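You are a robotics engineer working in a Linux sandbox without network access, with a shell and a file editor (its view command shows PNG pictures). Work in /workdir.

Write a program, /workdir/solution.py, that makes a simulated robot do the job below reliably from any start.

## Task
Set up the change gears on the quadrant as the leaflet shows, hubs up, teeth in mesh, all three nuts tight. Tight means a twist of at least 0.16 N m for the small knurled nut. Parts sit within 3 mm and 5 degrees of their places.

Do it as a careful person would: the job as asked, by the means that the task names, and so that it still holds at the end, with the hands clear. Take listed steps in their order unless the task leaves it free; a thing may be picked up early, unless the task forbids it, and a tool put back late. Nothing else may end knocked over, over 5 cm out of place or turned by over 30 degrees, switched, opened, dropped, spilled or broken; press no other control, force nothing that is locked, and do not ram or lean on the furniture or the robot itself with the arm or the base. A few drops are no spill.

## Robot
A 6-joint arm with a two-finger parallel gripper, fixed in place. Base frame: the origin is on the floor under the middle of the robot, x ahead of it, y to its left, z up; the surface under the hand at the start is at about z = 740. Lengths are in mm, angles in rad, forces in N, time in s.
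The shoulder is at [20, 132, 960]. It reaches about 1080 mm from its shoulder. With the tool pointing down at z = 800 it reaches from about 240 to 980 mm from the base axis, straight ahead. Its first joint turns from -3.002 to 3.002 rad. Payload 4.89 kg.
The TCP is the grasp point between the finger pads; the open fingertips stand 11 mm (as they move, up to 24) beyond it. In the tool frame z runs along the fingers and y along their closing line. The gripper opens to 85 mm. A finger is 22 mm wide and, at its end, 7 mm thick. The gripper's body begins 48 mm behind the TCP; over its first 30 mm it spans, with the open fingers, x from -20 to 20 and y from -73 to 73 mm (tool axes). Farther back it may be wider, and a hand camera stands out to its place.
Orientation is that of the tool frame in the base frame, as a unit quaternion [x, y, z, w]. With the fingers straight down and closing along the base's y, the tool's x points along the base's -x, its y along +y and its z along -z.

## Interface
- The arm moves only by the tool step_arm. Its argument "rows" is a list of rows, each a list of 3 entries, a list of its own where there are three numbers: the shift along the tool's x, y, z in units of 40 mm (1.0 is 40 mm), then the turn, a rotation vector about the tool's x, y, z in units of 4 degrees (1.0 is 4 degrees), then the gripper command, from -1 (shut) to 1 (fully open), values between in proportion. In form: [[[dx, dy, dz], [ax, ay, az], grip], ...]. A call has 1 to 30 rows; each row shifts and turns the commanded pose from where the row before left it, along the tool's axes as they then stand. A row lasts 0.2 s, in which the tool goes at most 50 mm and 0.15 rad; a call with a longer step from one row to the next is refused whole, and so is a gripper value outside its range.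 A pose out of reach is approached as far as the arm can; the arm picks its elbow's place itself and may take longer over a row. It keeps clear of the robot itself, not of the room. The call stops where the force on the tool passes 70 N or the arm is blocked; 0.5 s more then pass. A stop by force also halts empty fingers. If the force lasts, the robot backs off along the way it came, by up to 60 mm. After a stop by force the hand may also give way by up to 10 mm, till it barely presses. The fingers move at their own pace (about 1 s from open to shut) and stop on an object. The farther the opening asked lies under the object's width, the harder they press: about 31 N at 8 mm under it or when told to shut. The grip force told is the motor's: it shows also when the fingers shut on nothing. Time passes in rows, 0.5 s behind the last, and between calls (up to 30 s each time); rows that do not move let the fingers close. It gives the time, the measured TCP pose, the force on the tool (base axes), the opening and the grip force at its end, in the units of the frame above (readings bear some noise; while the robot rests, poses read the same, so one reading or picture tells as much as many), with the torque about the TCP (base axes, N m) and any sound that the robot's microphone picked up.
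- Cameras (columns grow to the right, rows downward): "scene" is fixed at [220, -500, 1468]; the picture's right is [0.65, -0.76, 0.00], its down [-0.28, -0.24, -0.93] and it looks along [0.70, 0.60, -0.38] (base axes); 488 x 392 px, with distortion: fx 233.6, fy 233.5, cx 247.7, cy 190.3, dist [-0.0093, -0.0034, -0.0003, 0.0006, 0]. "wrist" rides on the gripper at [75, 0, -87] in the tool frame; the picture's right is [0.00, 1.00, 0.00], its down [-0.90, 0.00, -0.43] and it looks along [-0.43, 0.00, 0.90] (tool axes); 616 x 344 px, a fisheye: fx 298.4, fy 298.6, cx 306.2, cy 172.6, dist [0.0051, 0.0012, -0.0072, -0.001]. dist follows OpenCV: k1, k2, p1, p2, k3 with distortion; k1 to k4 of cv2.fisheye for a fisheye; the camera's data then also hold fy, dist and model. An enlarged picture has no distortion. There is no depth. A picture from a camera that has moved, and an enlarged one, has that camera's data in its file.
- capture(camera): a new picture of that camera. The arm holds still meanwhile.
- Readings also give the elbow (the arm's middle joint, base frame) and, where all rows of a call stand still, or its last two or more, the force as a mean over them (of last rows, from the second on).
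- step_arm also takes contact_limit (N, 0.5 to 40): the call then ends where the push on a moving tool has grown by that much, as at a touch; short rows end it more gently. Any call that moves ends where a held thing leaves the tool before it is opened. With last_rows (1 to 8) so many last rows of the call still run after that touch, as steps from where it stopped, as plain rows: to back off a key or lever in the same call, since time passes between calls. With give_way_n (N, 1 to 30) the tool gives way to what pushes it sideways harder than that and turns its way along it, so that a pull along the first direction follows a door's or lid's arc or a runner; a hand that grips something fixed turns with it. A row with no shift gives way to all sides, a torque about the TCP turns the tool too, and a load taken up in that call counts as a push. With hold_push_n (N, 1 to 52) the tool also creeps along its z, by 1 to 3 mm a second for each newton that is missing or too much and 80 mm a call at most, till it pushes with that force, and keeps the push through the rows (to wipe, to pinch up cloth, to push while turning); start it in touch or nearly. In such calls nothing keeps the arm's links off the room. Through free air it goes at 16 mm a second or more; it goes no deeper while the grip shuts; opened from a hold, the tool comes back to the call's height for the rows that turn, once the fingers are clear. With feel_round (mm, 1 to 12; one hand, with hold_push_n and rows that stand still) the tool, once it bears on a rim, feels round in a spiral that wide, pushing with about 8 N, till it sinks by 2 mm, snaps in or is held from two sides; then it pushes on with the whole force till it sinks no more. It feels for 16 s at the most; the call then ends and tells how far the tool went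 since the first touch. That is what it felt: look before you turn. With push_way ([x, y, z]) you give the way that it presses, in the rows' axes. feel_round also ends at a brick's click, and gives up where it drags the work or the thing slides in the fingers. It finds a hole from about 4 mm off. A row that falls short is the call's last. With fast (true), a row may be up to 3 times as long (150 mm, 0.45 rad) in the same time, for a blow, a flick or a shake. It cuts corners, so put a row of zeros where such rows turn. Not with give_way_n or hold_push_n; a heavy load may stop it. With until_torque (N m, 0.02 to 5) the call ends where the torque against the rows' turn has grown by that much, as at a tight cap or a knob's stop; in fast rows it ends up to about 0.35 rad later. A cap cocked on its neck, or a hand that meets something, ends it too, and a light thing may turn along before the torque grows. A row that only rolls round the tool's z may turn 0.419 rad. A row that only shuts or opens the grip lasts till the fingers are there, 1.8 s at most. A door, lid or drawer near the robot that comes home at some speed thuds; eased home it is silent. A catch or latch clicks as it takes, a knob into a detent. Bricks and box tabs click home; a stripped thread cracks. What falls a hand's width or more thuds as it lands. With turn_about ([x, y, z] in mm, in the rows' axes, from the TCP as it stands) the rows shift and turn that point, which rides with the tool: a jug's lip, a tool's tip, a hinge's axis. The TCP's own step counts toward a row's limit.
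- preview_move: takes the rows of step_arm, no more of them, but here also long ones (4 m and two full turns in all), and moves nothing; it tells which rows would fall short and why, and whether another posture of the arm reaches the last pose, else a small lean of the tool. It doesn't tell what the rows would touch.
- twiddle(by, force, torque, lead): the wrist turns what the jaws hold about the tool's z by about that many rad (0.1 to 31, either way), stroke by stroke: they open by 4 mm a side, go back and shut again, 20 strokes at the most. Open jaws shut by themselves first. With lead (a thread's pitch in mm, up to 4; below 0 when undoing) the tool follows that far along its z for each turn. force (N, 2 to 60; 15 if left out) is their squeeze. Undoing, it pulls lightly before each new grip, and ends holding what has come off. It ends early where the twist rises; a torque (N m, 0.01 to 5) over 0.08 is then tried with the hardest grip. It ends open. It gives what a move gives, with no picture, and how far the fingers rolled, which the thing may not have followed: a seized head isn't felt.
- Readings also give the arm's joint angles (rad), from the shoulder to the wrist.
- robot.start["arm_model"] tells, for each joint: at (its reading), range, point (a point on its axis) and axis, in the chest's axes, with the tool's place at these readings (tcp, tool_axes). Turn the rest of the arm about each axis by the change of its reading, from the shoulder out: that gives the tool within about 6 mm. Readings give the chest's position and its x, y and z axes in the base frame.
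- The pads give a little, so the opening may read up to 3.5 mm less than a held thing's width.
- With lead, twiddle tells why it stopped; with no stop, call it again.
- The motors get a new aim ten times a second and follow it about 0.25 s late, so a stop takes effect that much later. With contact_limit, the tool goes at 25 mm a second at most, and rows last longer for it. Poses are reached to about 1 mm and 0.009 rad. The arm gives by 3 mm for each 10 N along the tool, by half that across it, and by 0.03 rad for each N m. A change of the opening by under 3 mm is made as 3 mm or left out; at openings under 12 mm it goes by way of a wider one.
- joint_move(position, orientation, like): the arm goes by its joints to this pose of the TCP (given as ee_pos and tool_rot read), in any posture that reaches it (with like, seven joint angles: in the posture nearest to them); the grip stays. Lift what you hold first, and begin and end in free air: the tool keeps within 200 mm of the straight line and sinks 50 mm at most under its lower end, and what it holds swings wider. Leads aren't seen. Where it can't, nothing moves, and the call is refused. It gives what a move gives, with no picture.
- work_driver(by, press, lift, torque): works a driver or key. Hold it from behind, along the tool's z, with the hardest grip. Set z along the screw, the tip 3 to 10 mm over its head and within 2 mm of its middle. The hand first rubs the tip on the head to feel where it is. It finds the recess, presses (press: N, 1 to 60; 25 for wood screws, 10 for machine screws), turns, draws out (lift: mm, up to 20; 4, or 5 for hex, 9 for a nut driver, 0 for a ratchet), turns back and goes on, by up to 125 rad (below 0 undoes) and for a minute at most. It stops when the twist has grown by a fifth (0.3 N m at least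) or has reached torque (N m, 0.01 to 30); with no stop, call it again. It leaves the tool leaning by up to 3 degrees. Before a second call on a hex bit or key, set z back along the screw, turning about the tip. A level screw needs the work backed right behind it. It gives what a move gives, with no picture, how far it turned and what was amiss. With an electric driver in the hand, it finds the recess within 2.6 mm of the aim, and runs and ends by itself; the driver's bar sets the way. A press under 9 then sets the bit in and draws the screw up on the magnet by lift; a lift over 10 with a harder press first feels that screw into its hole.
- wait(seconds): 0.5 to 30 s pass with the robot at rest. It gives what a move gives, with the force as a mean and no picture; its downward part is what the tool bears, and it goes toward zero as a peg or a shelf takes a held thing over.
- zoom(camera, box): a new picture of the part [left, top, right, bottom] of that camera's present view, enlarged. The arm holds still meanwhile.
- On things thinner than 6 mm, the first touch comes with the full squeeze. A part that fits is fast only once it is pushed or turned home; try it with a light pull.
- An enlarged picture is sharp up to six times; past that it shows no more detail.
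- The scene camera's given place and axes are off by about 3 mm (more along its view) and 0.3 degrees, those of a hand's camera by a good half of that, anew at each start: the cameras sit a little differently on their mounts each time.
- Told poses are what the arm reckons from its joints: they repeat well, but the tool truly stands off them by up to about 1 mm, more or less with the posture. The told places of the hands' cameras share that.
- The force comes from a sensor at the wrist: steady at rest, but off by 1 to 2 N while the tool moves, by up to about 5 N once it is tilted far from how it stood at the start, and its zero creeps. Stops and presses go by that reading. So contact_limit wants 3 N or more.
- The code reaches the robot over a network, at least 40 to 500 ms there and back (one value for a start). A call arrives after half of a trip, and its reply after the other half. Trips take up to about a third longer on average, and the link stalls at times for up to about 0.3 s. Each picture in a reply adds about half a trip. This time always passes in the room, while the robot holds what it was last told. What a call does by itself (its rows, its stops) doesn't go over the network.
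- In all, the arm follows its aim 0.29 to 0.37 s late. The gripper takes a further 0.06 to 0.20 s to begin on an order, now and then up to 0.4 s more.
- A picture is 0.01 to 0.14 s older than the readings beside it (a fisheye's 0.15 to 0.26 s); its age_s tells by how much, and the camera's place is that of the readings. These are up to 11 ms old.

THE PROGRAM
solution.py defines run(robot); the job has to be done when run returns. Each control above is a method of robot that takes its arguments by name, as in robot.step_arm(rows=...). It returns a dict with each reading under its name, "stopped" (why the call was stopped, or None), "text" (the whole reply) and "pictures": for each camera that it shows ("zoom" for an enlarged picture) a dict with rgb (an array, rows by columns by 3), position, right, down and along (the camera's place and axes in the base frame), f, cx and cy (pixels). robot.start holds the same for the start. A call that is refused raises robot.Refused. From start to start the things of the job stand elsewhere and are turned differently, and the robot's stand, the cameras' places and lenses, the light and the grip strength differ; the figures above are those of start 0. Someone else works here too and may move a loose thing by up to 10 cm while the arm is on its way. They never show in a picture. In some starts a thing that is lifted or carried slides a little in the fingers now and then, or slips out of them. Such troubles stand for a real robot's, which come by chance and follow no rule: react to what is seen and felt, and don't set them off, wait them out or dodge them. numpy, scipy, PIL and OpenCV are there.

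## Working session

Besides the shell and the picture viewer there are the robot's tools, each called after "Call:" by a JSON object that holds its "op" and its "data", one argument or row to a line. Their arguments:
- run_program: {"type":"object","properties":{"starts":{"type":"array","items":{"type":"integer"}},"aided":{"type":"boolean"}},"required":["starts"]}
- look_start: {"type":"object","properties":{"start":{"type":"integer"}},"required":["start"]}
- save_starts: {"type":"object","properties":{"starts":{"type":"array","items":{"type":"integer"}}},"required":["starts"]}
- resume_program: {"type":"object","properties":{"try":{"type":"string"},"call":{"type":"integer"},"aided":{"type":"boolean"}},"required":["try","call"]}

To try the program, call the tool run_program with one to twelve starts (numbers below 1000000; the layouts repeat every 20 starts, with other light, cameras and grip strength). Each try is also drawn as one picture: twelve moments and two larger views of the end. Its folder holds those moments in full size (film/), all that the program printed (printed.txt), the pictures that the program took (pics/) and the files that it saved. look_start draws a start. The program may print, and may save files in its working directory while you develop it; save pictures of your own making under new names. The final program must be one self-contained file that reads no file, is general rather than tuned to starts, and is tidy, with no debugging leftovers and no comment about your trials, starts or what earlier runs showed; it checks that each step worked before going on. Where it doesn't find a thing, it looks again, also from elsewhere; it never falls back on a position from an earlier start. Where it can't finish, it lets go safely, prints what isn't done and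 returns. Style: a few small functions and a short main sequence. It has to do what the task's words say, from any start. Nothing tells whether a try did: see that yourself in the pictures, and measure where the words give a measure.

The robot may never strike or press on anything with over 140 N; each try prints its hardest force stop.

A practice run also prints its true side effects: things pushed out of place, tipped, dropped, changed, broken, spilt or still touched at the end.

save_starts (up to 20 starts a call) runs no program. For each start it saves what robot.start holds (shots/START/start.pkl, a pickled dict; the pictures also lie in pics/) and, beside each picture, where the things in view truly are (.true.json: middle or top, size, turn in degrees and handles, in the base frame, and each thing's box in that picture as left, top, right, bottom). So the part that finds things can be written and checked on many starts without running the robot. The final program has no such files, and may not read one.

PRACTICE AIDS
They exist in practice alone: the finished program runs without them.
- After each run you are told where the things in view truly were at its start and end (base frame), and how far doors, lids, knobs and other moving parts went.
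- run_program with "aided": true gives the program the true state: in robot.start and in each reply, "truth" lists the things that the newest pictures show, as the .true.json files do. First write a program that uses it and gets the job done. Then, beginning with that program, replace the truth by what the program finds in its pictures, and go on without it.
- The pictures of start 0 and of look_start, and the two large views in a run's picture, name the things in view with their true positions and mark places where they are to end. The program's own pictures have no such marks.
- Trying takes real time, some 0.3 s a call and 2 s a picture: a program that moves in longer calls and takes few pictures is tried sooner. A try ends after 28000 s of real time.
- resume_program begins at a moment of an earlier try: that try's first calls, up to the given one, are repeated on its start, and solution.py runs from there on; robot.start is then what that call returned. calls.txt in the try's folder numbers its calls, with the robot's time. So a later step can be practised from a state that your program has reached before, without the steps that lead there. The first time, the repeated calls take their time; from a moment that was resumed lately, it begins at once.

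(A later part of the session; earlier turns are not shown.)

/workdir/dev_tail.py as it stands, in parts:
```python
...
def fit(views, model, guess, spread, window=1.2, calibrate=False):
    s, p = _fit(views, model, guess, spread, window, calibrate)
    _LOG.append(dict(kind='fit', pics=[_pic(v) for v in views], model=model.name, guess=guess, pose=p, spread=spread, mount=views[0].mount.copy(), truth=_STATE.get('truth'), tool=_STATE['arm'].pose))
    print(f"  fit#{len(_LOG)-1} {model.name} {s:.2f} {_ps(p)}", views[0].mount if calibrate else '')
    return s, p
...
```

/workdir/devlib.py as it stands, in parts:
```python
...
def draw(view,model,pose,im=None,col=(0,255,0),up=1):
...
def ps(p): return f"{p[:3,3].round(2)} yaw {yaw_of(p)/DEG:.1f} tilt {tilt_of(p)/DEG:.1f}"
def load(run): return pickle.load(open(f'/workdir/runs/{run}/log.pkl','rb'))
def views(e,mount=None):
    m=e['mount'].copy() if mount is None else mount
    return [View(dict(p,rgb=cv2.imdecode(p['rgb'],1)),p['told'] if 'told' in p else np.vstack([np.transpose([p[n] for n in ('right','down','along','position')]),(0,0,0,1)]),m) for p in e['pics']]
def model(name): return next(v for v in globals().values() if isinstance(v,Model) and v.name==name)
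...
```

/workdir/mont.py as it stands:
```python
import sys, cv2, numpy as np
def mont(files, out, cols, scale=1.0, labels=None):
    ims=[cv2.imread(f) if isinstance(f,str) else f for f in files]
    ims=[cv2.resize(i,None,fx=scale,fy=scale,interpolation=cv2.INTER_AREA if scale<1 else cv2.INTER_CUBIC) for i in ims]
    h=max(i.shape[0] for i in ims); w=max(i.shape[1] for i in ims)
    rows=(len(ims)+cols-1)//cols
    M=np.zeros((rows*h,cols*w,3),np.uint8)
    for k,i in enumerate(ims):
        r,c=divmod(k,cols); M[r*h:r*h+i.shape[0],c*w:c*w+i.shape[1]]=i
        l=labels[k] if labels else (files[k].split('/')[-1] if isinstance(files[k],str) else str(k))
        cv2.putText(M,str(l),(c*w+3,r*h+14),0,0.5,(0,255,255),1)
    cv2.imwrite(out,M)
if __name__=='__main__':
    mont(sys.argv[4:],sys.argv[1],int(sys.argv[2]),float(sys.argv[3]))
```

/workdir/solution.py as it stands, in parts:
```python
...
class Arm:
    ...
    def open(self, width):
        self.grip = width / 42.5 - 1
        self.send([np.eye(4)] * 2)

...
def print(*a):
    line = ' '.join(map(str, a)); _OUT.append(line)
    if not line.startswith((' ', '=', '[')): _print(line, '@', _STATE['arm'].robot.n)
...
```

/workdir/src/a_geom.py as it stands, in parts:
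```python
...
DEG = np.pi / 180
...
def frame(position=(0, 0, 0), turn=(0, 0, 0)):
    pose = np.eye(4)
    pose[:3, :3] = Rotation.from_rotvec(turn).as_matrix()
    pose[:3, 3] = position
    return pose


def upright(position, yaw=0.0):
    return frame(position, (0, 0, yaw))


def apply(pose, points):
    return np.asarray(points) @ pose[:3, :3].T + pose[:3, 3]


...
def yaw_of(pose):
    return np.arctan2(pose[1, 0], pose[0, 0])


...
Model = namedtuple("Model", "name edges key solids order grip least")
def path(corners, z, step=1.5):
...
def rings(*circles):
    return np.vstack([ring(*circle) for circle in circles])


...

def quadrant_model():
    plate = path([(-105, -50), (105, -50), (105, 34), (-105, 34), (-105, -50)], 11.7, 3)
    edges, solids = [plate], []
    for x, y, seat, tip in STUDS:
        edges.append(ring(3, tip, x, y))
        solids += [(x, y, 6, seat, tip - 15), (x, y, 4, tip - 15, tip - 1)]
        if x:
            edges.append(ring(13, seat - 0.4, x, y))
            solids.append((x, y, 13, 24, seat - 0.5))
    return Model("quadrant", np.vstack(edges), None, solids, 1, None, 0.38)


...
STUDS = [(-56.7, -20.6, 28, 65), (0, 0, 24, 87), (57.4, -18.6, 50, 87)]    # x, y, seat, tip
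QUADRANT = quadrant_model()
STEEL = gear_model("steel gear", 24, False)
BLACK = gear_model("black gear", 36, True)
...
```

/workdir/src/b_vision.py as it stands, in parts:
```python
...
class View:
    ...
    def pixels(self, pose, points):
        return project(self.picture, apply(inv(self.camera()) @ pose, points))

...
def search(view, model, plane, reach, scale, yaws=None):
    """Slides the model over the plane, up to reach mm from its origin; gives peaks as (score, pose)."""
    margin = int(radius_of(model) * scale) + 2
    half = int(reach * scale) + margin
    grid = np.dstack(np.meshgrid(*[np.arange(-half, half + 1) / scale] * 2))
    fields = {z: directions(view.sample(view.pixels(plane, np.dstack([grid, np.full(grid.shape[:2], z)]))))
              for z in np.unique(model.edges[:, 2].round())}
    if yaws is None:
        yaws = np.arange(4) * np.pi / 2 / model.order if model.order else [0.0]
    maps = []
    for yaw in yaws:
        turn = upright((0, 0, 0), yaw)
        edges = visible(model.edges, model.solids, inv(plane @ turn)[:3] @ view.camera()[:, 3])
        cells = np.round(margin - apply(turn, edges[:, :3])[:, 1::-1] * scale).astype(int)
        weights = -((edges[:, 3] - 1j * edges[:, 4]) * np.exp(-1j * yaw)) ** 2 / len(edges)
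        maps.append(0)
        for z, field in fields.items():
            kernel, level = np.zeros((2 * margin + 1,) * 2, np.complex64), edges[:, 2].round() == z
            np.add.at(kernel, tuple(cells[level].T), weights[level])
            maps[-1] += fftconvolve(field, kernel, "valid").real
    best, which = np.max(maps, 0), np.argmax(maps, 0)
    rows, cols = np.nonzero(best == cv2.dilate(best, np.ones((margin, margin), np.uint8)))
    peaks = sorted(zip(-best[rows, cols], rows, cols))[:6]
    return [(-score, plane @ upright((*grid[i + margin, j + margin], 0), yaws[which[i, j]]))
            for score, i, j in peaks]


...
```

View /workdir/v/a.png

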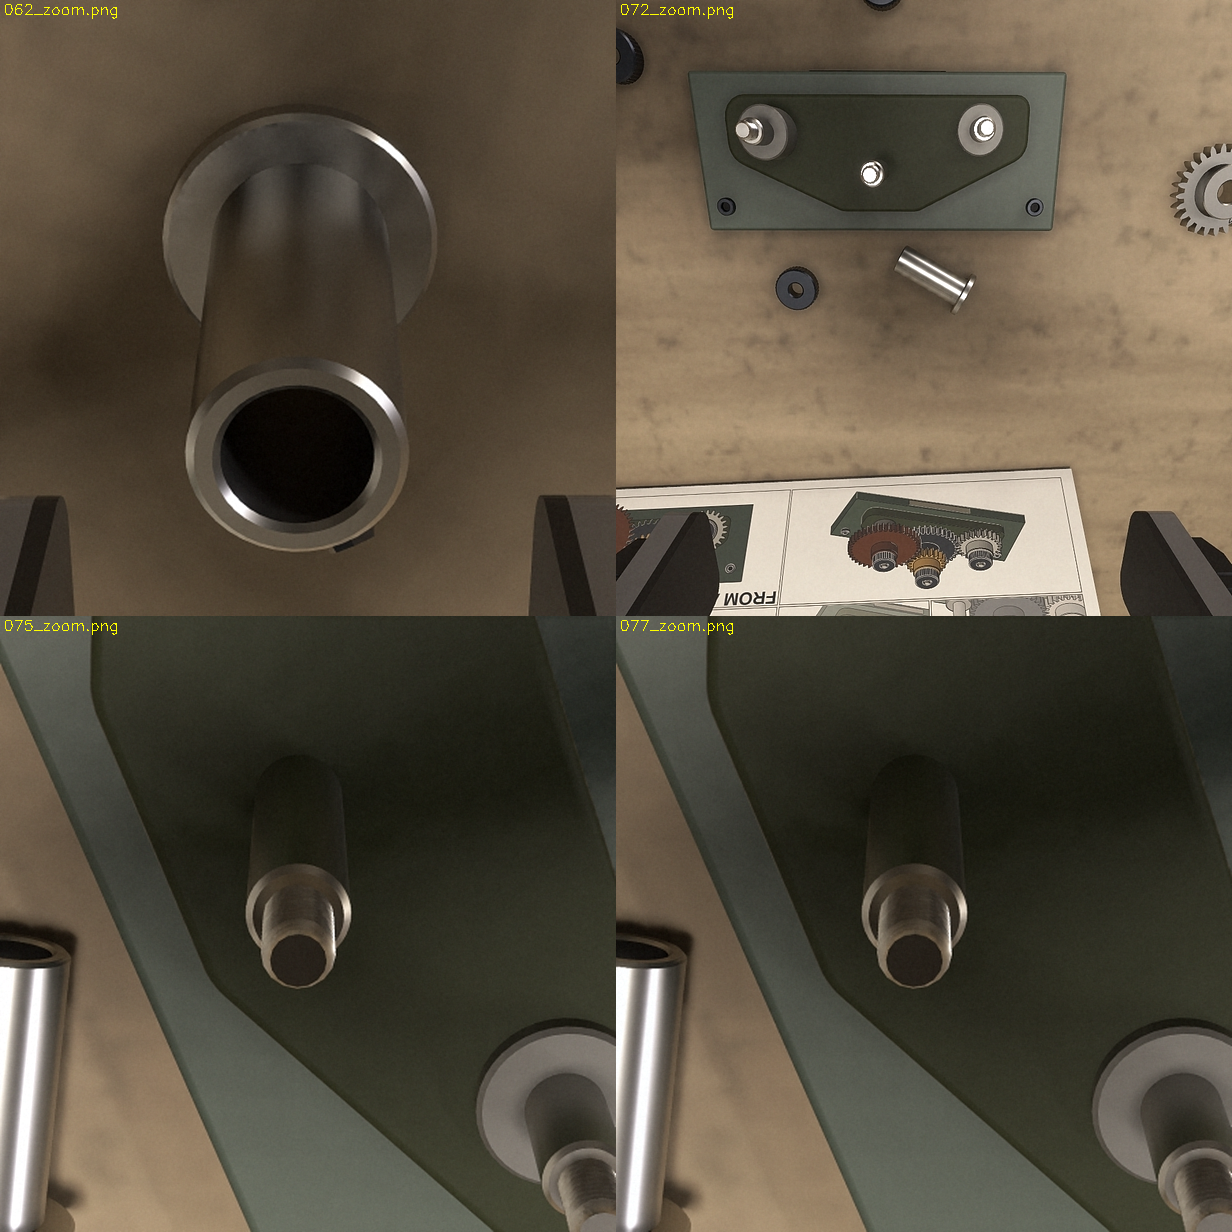

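```bash
cd /workdir; ls -l --time-style=full-iso runs/014_start6*/out.txt runs/014_start6*/solution.py | awk '{print $7,$9}'; nproc; python3 - <<'E'
import pickle,glob
s=pickle.load(open(sorted(glob.glob('shots/*/start.pkl'))[0],'rb'))
for k,v in s['arm_model'].items(): print(k,v)
E
grep -l "left the tool" runs/*/out.txt runs/*/printed.txt 2>/dev/null; grep -h "twiddle" runs/014_start64/out.txt | cut -c1-420 | sed -n 1,8p
```

```text
04:56:33.145436503 runs/014_start61/out.txt
04:50:27.275074135 runs/014_start61/solution.py
05:07:33.923109219 runs/014_start63/out.txt
04:50:16.951580191 runs/014_start63/solution.py
05:08:03.859283918 runs/014_start64/out.txt
04:50:16.958520770 runs/014_start64/solution.py
05:05:55.635603397 runs/014_start65/out.txt
04:50:16.884504071 runs/014_start65/solution.py
05:06:21.472311532 runs/014_start66/out.txt
04:50:27.514665017 runs/014_start66/solution.py
05:07:23.508938056 runs/014_start67/out.txt
04:50:16.556147883 runs/014_start67/solution.py
2
at [0.29461, 0.07767, 0.0, 1.61478, 1.69332, 1.5708, 0.29409]
range [[-2.96706, 2.96706], [-1.65806, 1.95477], [0.0, 0.0], [0.03491, 2.86234], [-1.15192, 4.76475], [-2.96706, 2.96706], [-3.05433, 3.05433]]
point [[60.0, 0.0, 0.0], [19.9, 132.1, 0.0], [19.9, 132.1, 0.0], [89.5, 16.3, 423.7], [461.9, 129.3, 376.1], [425.0, 250.8, 376.1], [520.8, 279.9, 276.2]]
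axis [[0.0, 0.0, 1.0], [-0.2904, 0.9569, 0.0], [0.0, 0.0, 0.0], [-0.2904, 0.9569, 0.0], [0.2904, -0.9569, 0.0], [-0.9569, -0.2904, -0.0008], [0.0008, 0.0003, -1.0]]
slides [False, False, False, False, False, False, False]
tcp [520.9, 279.9, 134.2]
tool_axes [[-1.0, -0.0005, -0.0008], [-0.0005, 1.0, 0.0003], [0.0008, 0.0003, -1.0]]
runs/014_start61/out.txt
 [217] t509.9 twiddle {'by': 7.8, 'force': 15, 'torque': 0.25, 'lead': 1.25} p[697.6, -319.6, 816.9] F[0.6, -0.2, 1.4] M[0.03, 0.07, 0.0] w38.3 g0.1 fingers rolled: 7.802 | strokes: 4
 [219] t551.5 twiddle {'by': 7.8, 'force': 15, 'torque': 0.25, 'lead': 1.25} p[697.5, -319.9, 817.1] F[1.0, 0.2, 1.5] M[-0.03, 0.13, 0.0] w38.9 g0.0 fingers rolled: 7.802 | strokes: 4
 [221] t584.2 twiddle {'by': 7.8, 'force': 15, 'torque': 0.25, 'lead': 1.25} p[697.4, -319.7, 816.8] F[0.7, -0.6, 0.6] M[0.08, 0.08, 0.0] w38.9 g0.0 fingers rolled: 7.802 | strokes: 4
 [223] t625.5 twiddle {'by': 7.8, 'force': 15, 'torque': 0.25, 'lead': 1.25} p[697.0, -319.8, 816.7] F[0.5, -0.2, 0.5] M[0.03, 0.08, 0.01] w38.9 g0.1 fingers rolled: 7.802 | strokes: 4
 [225] t667.7 twiddle {'by': 7.8, 'force': 15, 'torque': 0.25, 'lead': 1.25} p[697.5, -320.4, 817.0] F[1.1, 0.6, 0.1] M[-0.09, 0.14, 0.0] w38.9 g0.1 fingers rolled: 6.562 | strokes: 5 | stopped: it turns too hard, or the strokes slip, at about 0.23 N m
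 [235] t719.4 twiddle {'by': 7.8, 'force': 15, 'torque': 0.25, 'lead': 1.25} p[697.3, -320.0, 818.6] F[0.5, 0.1, -0.2] M[-0.02, 0.06, 0.0] w39.2 g0.1 fingers rolled: 2.443 | strokes: 4 | stopped: the twist at the wrist rose to the torque asked for
 [268] t814.7 twiddle {'by': 7.8, 'force': 15, 'torque': 0.25, 'lead': 1.25} p[671.6, -374.6, 838.5] F[0.7, -1.0, 1.0] M[0.15, 0.08, 0.0] w38.9 g0.0 fingers rolled: 7.802 | strokes: 4
 [270] t856.2 twiddle {'by': 7.8, 'force': 15, 'torque': 0.25, 'lead': 1.25} p[671.8, -374.5, 838.7] F[0.1, 0.3, 0.8] M[-0.05, 0.01, 0.0] w38.9 g0.1 fingers rolled: 7.802 | strokes: 4
```

```bash
cd /workdir; cp -r src src_old2; python3 - <<'E'
import re
def sub(f,a,b):
    s=open(f).read(); assert s.count(a)==1,(f,a,s.count(a)); open(f,'w').write(s.replace(a,b))
g='src/a_geom.py'
sub(g,'''def quadrant_model():''','''def fallen_model():
    """The sleeve on its side, its flange toward -x, as seen from above."""
    edges = np.vstack([rings((9, 47.7), (14, 3.8), (14, 0.2)), *(path([(0, y, 5), (0, y, 47)], 0) for y in (-9, 9))])
    edges = edges[edges[:, 0] <= 0]
    edges = np.c_[apply(LYING, edges[:, :3]), edges[:, 3:] @ LYING[:3, :3].T]
    edges[:, 2] = 3 * np.round(edges[:, 2] / 3)
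    return Model("sleeve", edges, None, [(-5, 0, 22, 0, 8)], 1, (18, 2), 0.4)


def quadrant_model():''')
sub(g,'''QUADRANT = quadrant_model()
''','''LYING = frame((-30, 0, 14.2), (0, 95 * DEG, 0))    # the sleeve's own pose when it has fallen over
QUADRANT = quadrant_model()
FALLEN = fallen_model()
''')
v='src/b_vision.py'
sub(v,'''        yaws = np.arange(4) * np.pi / 2 / model.order if model.order else [0.0]
''','''        yaws = np.linspace(0, 2 * np.pi / model.order, max(4, 60 // model.order), False) if model.order else [0.0]
''')
E
cat > t3.py <<'E'
from devlib import *
import sys
for run in sys.argv[1:]:
    L=load(run)
    for k,e in enumerate(L):
        if e['kind']!='scan': continue
        v=views(e)[0]; out=[]
        for sc in (1.0,1.4,2.0):
            t=time.process_time(); pk=search(v,FALLEN,e['plane'],135,sc)
            out.append(f"{sc}: {pk[0][0]:.2f} {pk[1][0]:.2f} {pk[0][1][:2,3].round()} {yaw_of(pk[0][1])/DEG:.0f} t{time.process_time()-t:.1f}")
        print(run,k,' | '.join(out))
        if k>14: break
E
python3 t3.py 014_start61
```

```text
014_start61 2 1.0: 0.38 0.36 [ 731. -252.] -135 t7.2 | 1.4: 0.39 0.36 [ 731. -252.] -135 t13.7 | 2.0: 0.39 0.35 [ 731. -251.] -135 t28.4
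014_start61 3 1.0: 0.40 0.34 [ 759. -259.] -45 t5.5 | 1.4: 0.39 0.35 [ 759. -259.] -45 t10.5 | 2.0: 0.38 0.35 [ 760. -259.] -45 t27.6
014_start61 4 1.0: 0.38 0.32 [ 619. -363.] 45 t4.8 | 1.4: 0.38 0.32 [ 620. -364.] 45 t10.7 | 2.0: 0.38 0.32 [ 620. -363.] 45 t28.2
014_start61 5 1.0: 0.37 0.36 [ 626. -392.] -45 t5.9 | 1.4: 0.37 0.36 [ 627. -391.] -45 t11.1 | 2.0: 0.37 0.36 [ 668. -412.] 45 t28.6
014_start61 6 1.0: 0.24 0.23 [ 869. -178.] 9 t5.8 | 1.4: 0.22 0.22 [884.  45.] -153 t11.9 | 2.0: 0.23 0.22 [884.  46.] -147 t20.4
014_start61 7 1.0: 0.29 0.21 [1052. -161.] -93 t2.5 | 1.4: 0.26 0.21 [1054. -155.] 141 t6.0 | 2.0: 0.25 0.21 [1054. -155.] 141 t18.1
014_start61 12 1.0: 0.44 0.36 [ 768. -362.] -165 t5.3 | 1.4: 0.46 0.36 [ 768. -363.] -165 t10.9 | 2.0: 0.50 0.37 [ 768. -363.] -165 t26.9
014_start61 13 1.0: 0.39 0.35 [ 730. -251.] -135 t5.9 | 1.4: 0.39 0.35 [ 730. -251.] -135 t11.1 | 2.0: 0.39 0.35 [ 730. -251.] -135 t29.4
014_start61 14 1.0: 0.40 0.36 [ 767. -360.] -165 t6.3 | 1.4: 0.44 0.38 [ 766. -360.] -165 t11.1 | 2.0: 0.46 0.36 [ 767. -360.] -165 t27.7
014_start61 15 1.0: 0.37 0.31 [ 618. -363.] 45 t6.0 | 1.4: 0.38 0.32 [ 619. -363.] 45 t11.7 | 2.0: 0.38 0.32 [ 619. -363.] 45 t28.3
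```

```bash
cd /workdir; diff -r src src_old2; cat > t4.py <<'E'
from devlib import *
L=load('014_start61'); ims=[]
for k in (12,14):
    e=L[k]; v=views(e)[0]
    pk=search(v,FALLEN,upright((768,-362,740),-165*DEG),10,2,np.arange(-10,11)*DEG)
    s,p=fit([v],FALLEN,pk[0][1],(2,2,.5,.01,.01,.1),2); print(pk[0][0],s,ps(p))
    c=v.pixels(p,np.zeros((1,3)))[0].astype(int)
    for m in (None,FALLEN):
        im=draw(v,m,p,up=4); ims.append(im[(c[1]-65)*4:(c[1]+65)*4,(c[0]-65)*4:(c[0]+65)*4])
mont(ims,'v/a.png',2)
E
python3 t4.py
```

```text
diff -r src/a_geom.py src_old2/a_geom.py
93,101d92
< def fallen_model():
<     """The sleeve on its side, its flange toward -x, as seen from above."""
<     edges = np.vstack([rings((9, 47.7), (14, 3.8), (14, 0.2)), *(path([(0, y, 5), (0, y, 47)], 0) for y in (-9, 9))])
<     edges = edges[edges[:, 0] <= 0]
<     edges = np.c_[apply(LYING, edges[:, :3]), edges[:, 3:] @ LYING[:3, :3].T]
<     edges[:, 2] = 3 * np.round(edges[:, 2] / 3)
<     return Model("sleeve", edges, None, [(-5, 0, 22, 0, 8)], 1, (18, 2), 0.4)
< 
< 
117d107
< LYING = frame((-30, 0, 14.2), (0, 95 * DEG, 0))    # the sleeve's own pose when it has fallen over
119d108
< FALLEN = fallen_model()
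diff -r src/b_vision.py src_old2/b_vision.py
74c74
<         yaws = np.linspace(0, 2 * np.pi / model.order, max(4, 60 // model.order), False) if model.order else [0.0]
---
>         yaws = np.arange(4) * np.pi / 2 / model.order if model.order else [0.0]
0.4885240905881155 0.4125 [ 767.82 -362.44  739.76] yaw -163.9 tilt 0.2
0.43922818518523743 0.35625 [ 766.33 -360.49  739.8 ] yaw -163.7 tilt 0.5
```

View /workdir/v/a.png

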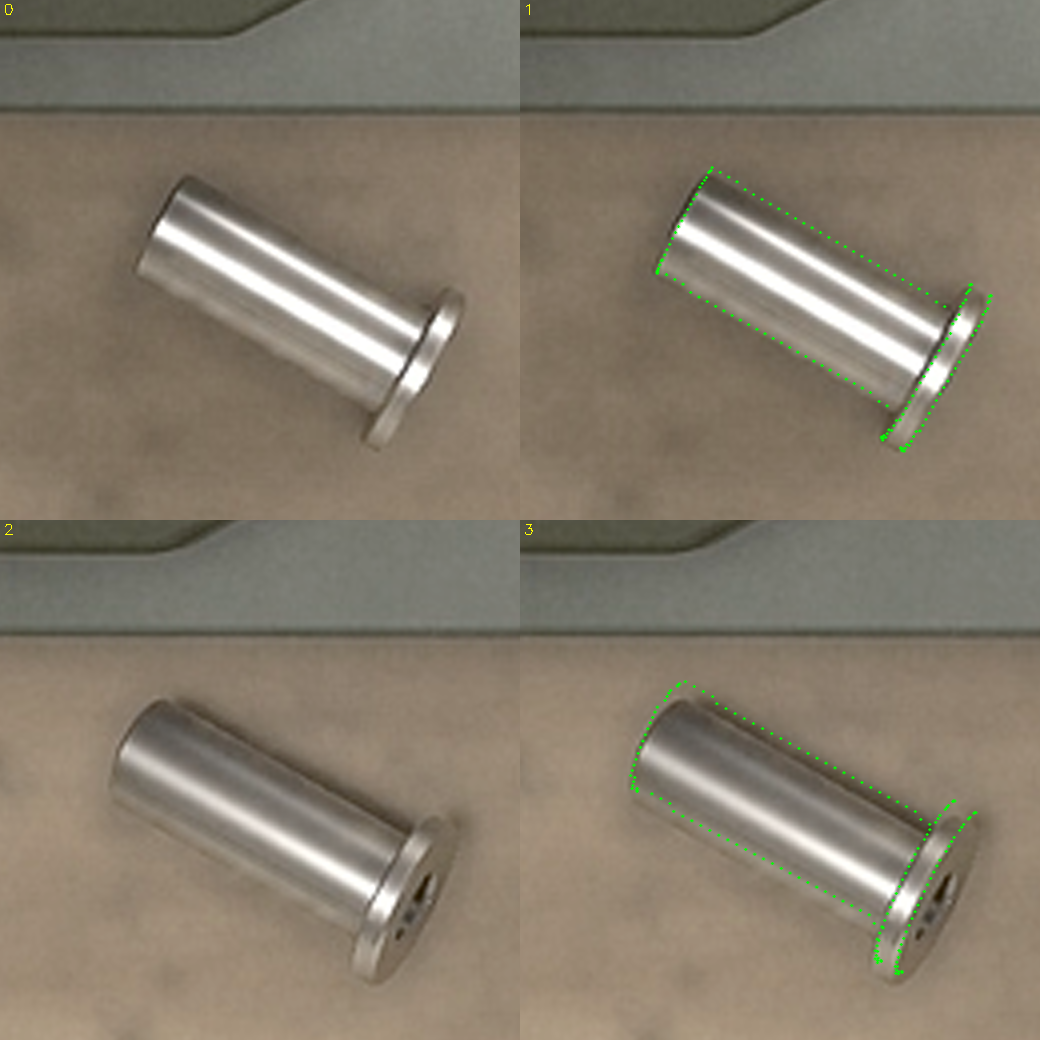

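```bash
cd /workdir; python3 - <<'E'
def sub(f,a,b):
    s=open(f).read(); assert s.count(a)==1,(f,a,s.count(a)); open(f,'w').write(s.replace(a,b))
g='src/a_geom.py'
s=open(g).read(); a=s.index('def fallen_model'); b=s.index('def quadrant_model')
s=s[:a]+'''def fallen_model():
    """The sleeve on its side, its flange toward -x: the streaks of light along the tube, and the rims across it."""
    streaks = [path([(-24, y), (17, y)], 16, 3) for y in np.arange(-7.5, 8, 1.5)]
    rims = [path([(x, side * a), (x, side * b)], z, 0.4) for side in (-1, 1)
            for x, a, b, z in [(18.5, 0, 7, 16), (-25.2, 0, 8, 26), (-28.8, 0, 8, 26),
                               (-25.5, 8, 12, 22), (-29.2, 8, 12, 22)]]
    return Model("sleeve", np.vstack(streaks + rims), None, [(-5, 0, 22, 0, 8)], 1, (18, 2), 0.4)


'''+s[b:]
open(g,'w').write(s)
sub('src/b_vision.py','max(4, 60 // model.order)','max(4, 36 // model.order)')
E
sed -i 's/for sc in (1.0,1.4,2.0)/for sc in (1.0,2.0)/; s/if k>14: break/if k>22: break/' t3.py; python3 t3.py 014_start61; python3 t4.py
```

```text
014_start61 2 1.0: 0.51 0.51 [ 730. -251.] -135 t2.1 | 2.0: 0.51 0.49 [ 725. -275.] -135 t6.0
014_start61 3 1.0: 0.49 0.38 [ 930. -405.] -135 t1.6 | 2.0: 0.46 0.38 [ 929. -405.] -135 t6.3
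014_start61 4 1.0: 0.50 0.47 [ 612. -358.] 55 t1.6 | 2.0: 0.49 0.46 [ 620. -363.] 45 t6.5
014_start61 5 1.0: 0.42 0.41 [ 609. -429.] -135 t1.4 | 2.0: 0.40 0.39 [ 612. -432.] -135 t6.1
014_start61 6 1.0: 0.30 0.28 [863.  31.] -115 t1.5 | 2.0: 0.28 0.25 [861.  31.] -115 t6.8
014_start61 7 1.0: 0.32 0.29 [1058. -162.] -85 t1.6 | 2.0: 0.30 0.26 [1056. -162.] -85 t5.8
014_start61 12 1.0: 0.72 0.42 [ 768. -362.] -165 t1.4 | 2.0: 0.80 0.40 [ 768. -364.] -165 t6.4
014_start61 13 1.0: 0.52 0.52 [ 724. -276.] -135 t1.5 | 2.0: 0.51 0.49 [ 724. -275.] -135 t6.6
014_start61 14 1.0: 0.62 0.48 [ 766. -361.] -165 t1.6 | 2.0: 0.70 0.44 [ 767. -362.] -165 t6.5
014_start61 15 1.0: 0.49 0.49 [ 611. -357.] 55 t1.7 | 2.0: 0.49 0.47 [ 619. -363.] 45 t6.3
014_start61 16 1.0: 0.43 0.41 [ 609. -429.] -135 t1.9 | 2.0: 0.41 0.40 [ 607. -427.] -135 t4.1
014_start61 17 1.0: 0.30 0.27 [862.  32.] -115 t0.7 | 2.0: 0.28 0.25 [864.  28.] -95 t3.4
014_start61 18 1.0: 0.33 0.28 [1057. -162.] -85 t0.6 | 2.0: 0.31 0.25 [1056. -162.] -85 t3.2
014_start61 19 1.0: 0.23 0.21 [ 550. -511.] -145 t0.6 | 2.0: 0.19 0.16 [ 550. -511.] -145 t3.1
014_start61 20 1.0: 0.47 0.41 [ 681. -680.] 55 t0.6 | 2.0: 0.45 0.38 [ 682. -681.] 55 t3.0
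014_start61 21 1.0: 0.37 0.34 [1110.  131.] -145 t0.6 | 2.0: 0.35 0.33 [1110.  131.] -145 t3.1
014_start61 22 1.0: 0.36 0.34 [1278.  -96.] -135 t0.6 | 2.0: 0.33 0.30 [1284. -102.] -135 t3.2
014_start61 23 1.0: 0.46 0.32 [ 247. -792.] -135 t0.6 | 2.0: 0.40 0.29 [ 248. -793.] -135 t3.4
0.7583673832380742 0.4096774193548387 [ 768.25 -362.95  739.59] yaw -164.6 tilt 0.3
0.6876482894171972 0.2645161290322581 [ 766.25 -360.14  739.83] yaw -164.3 tilt 0.0
```

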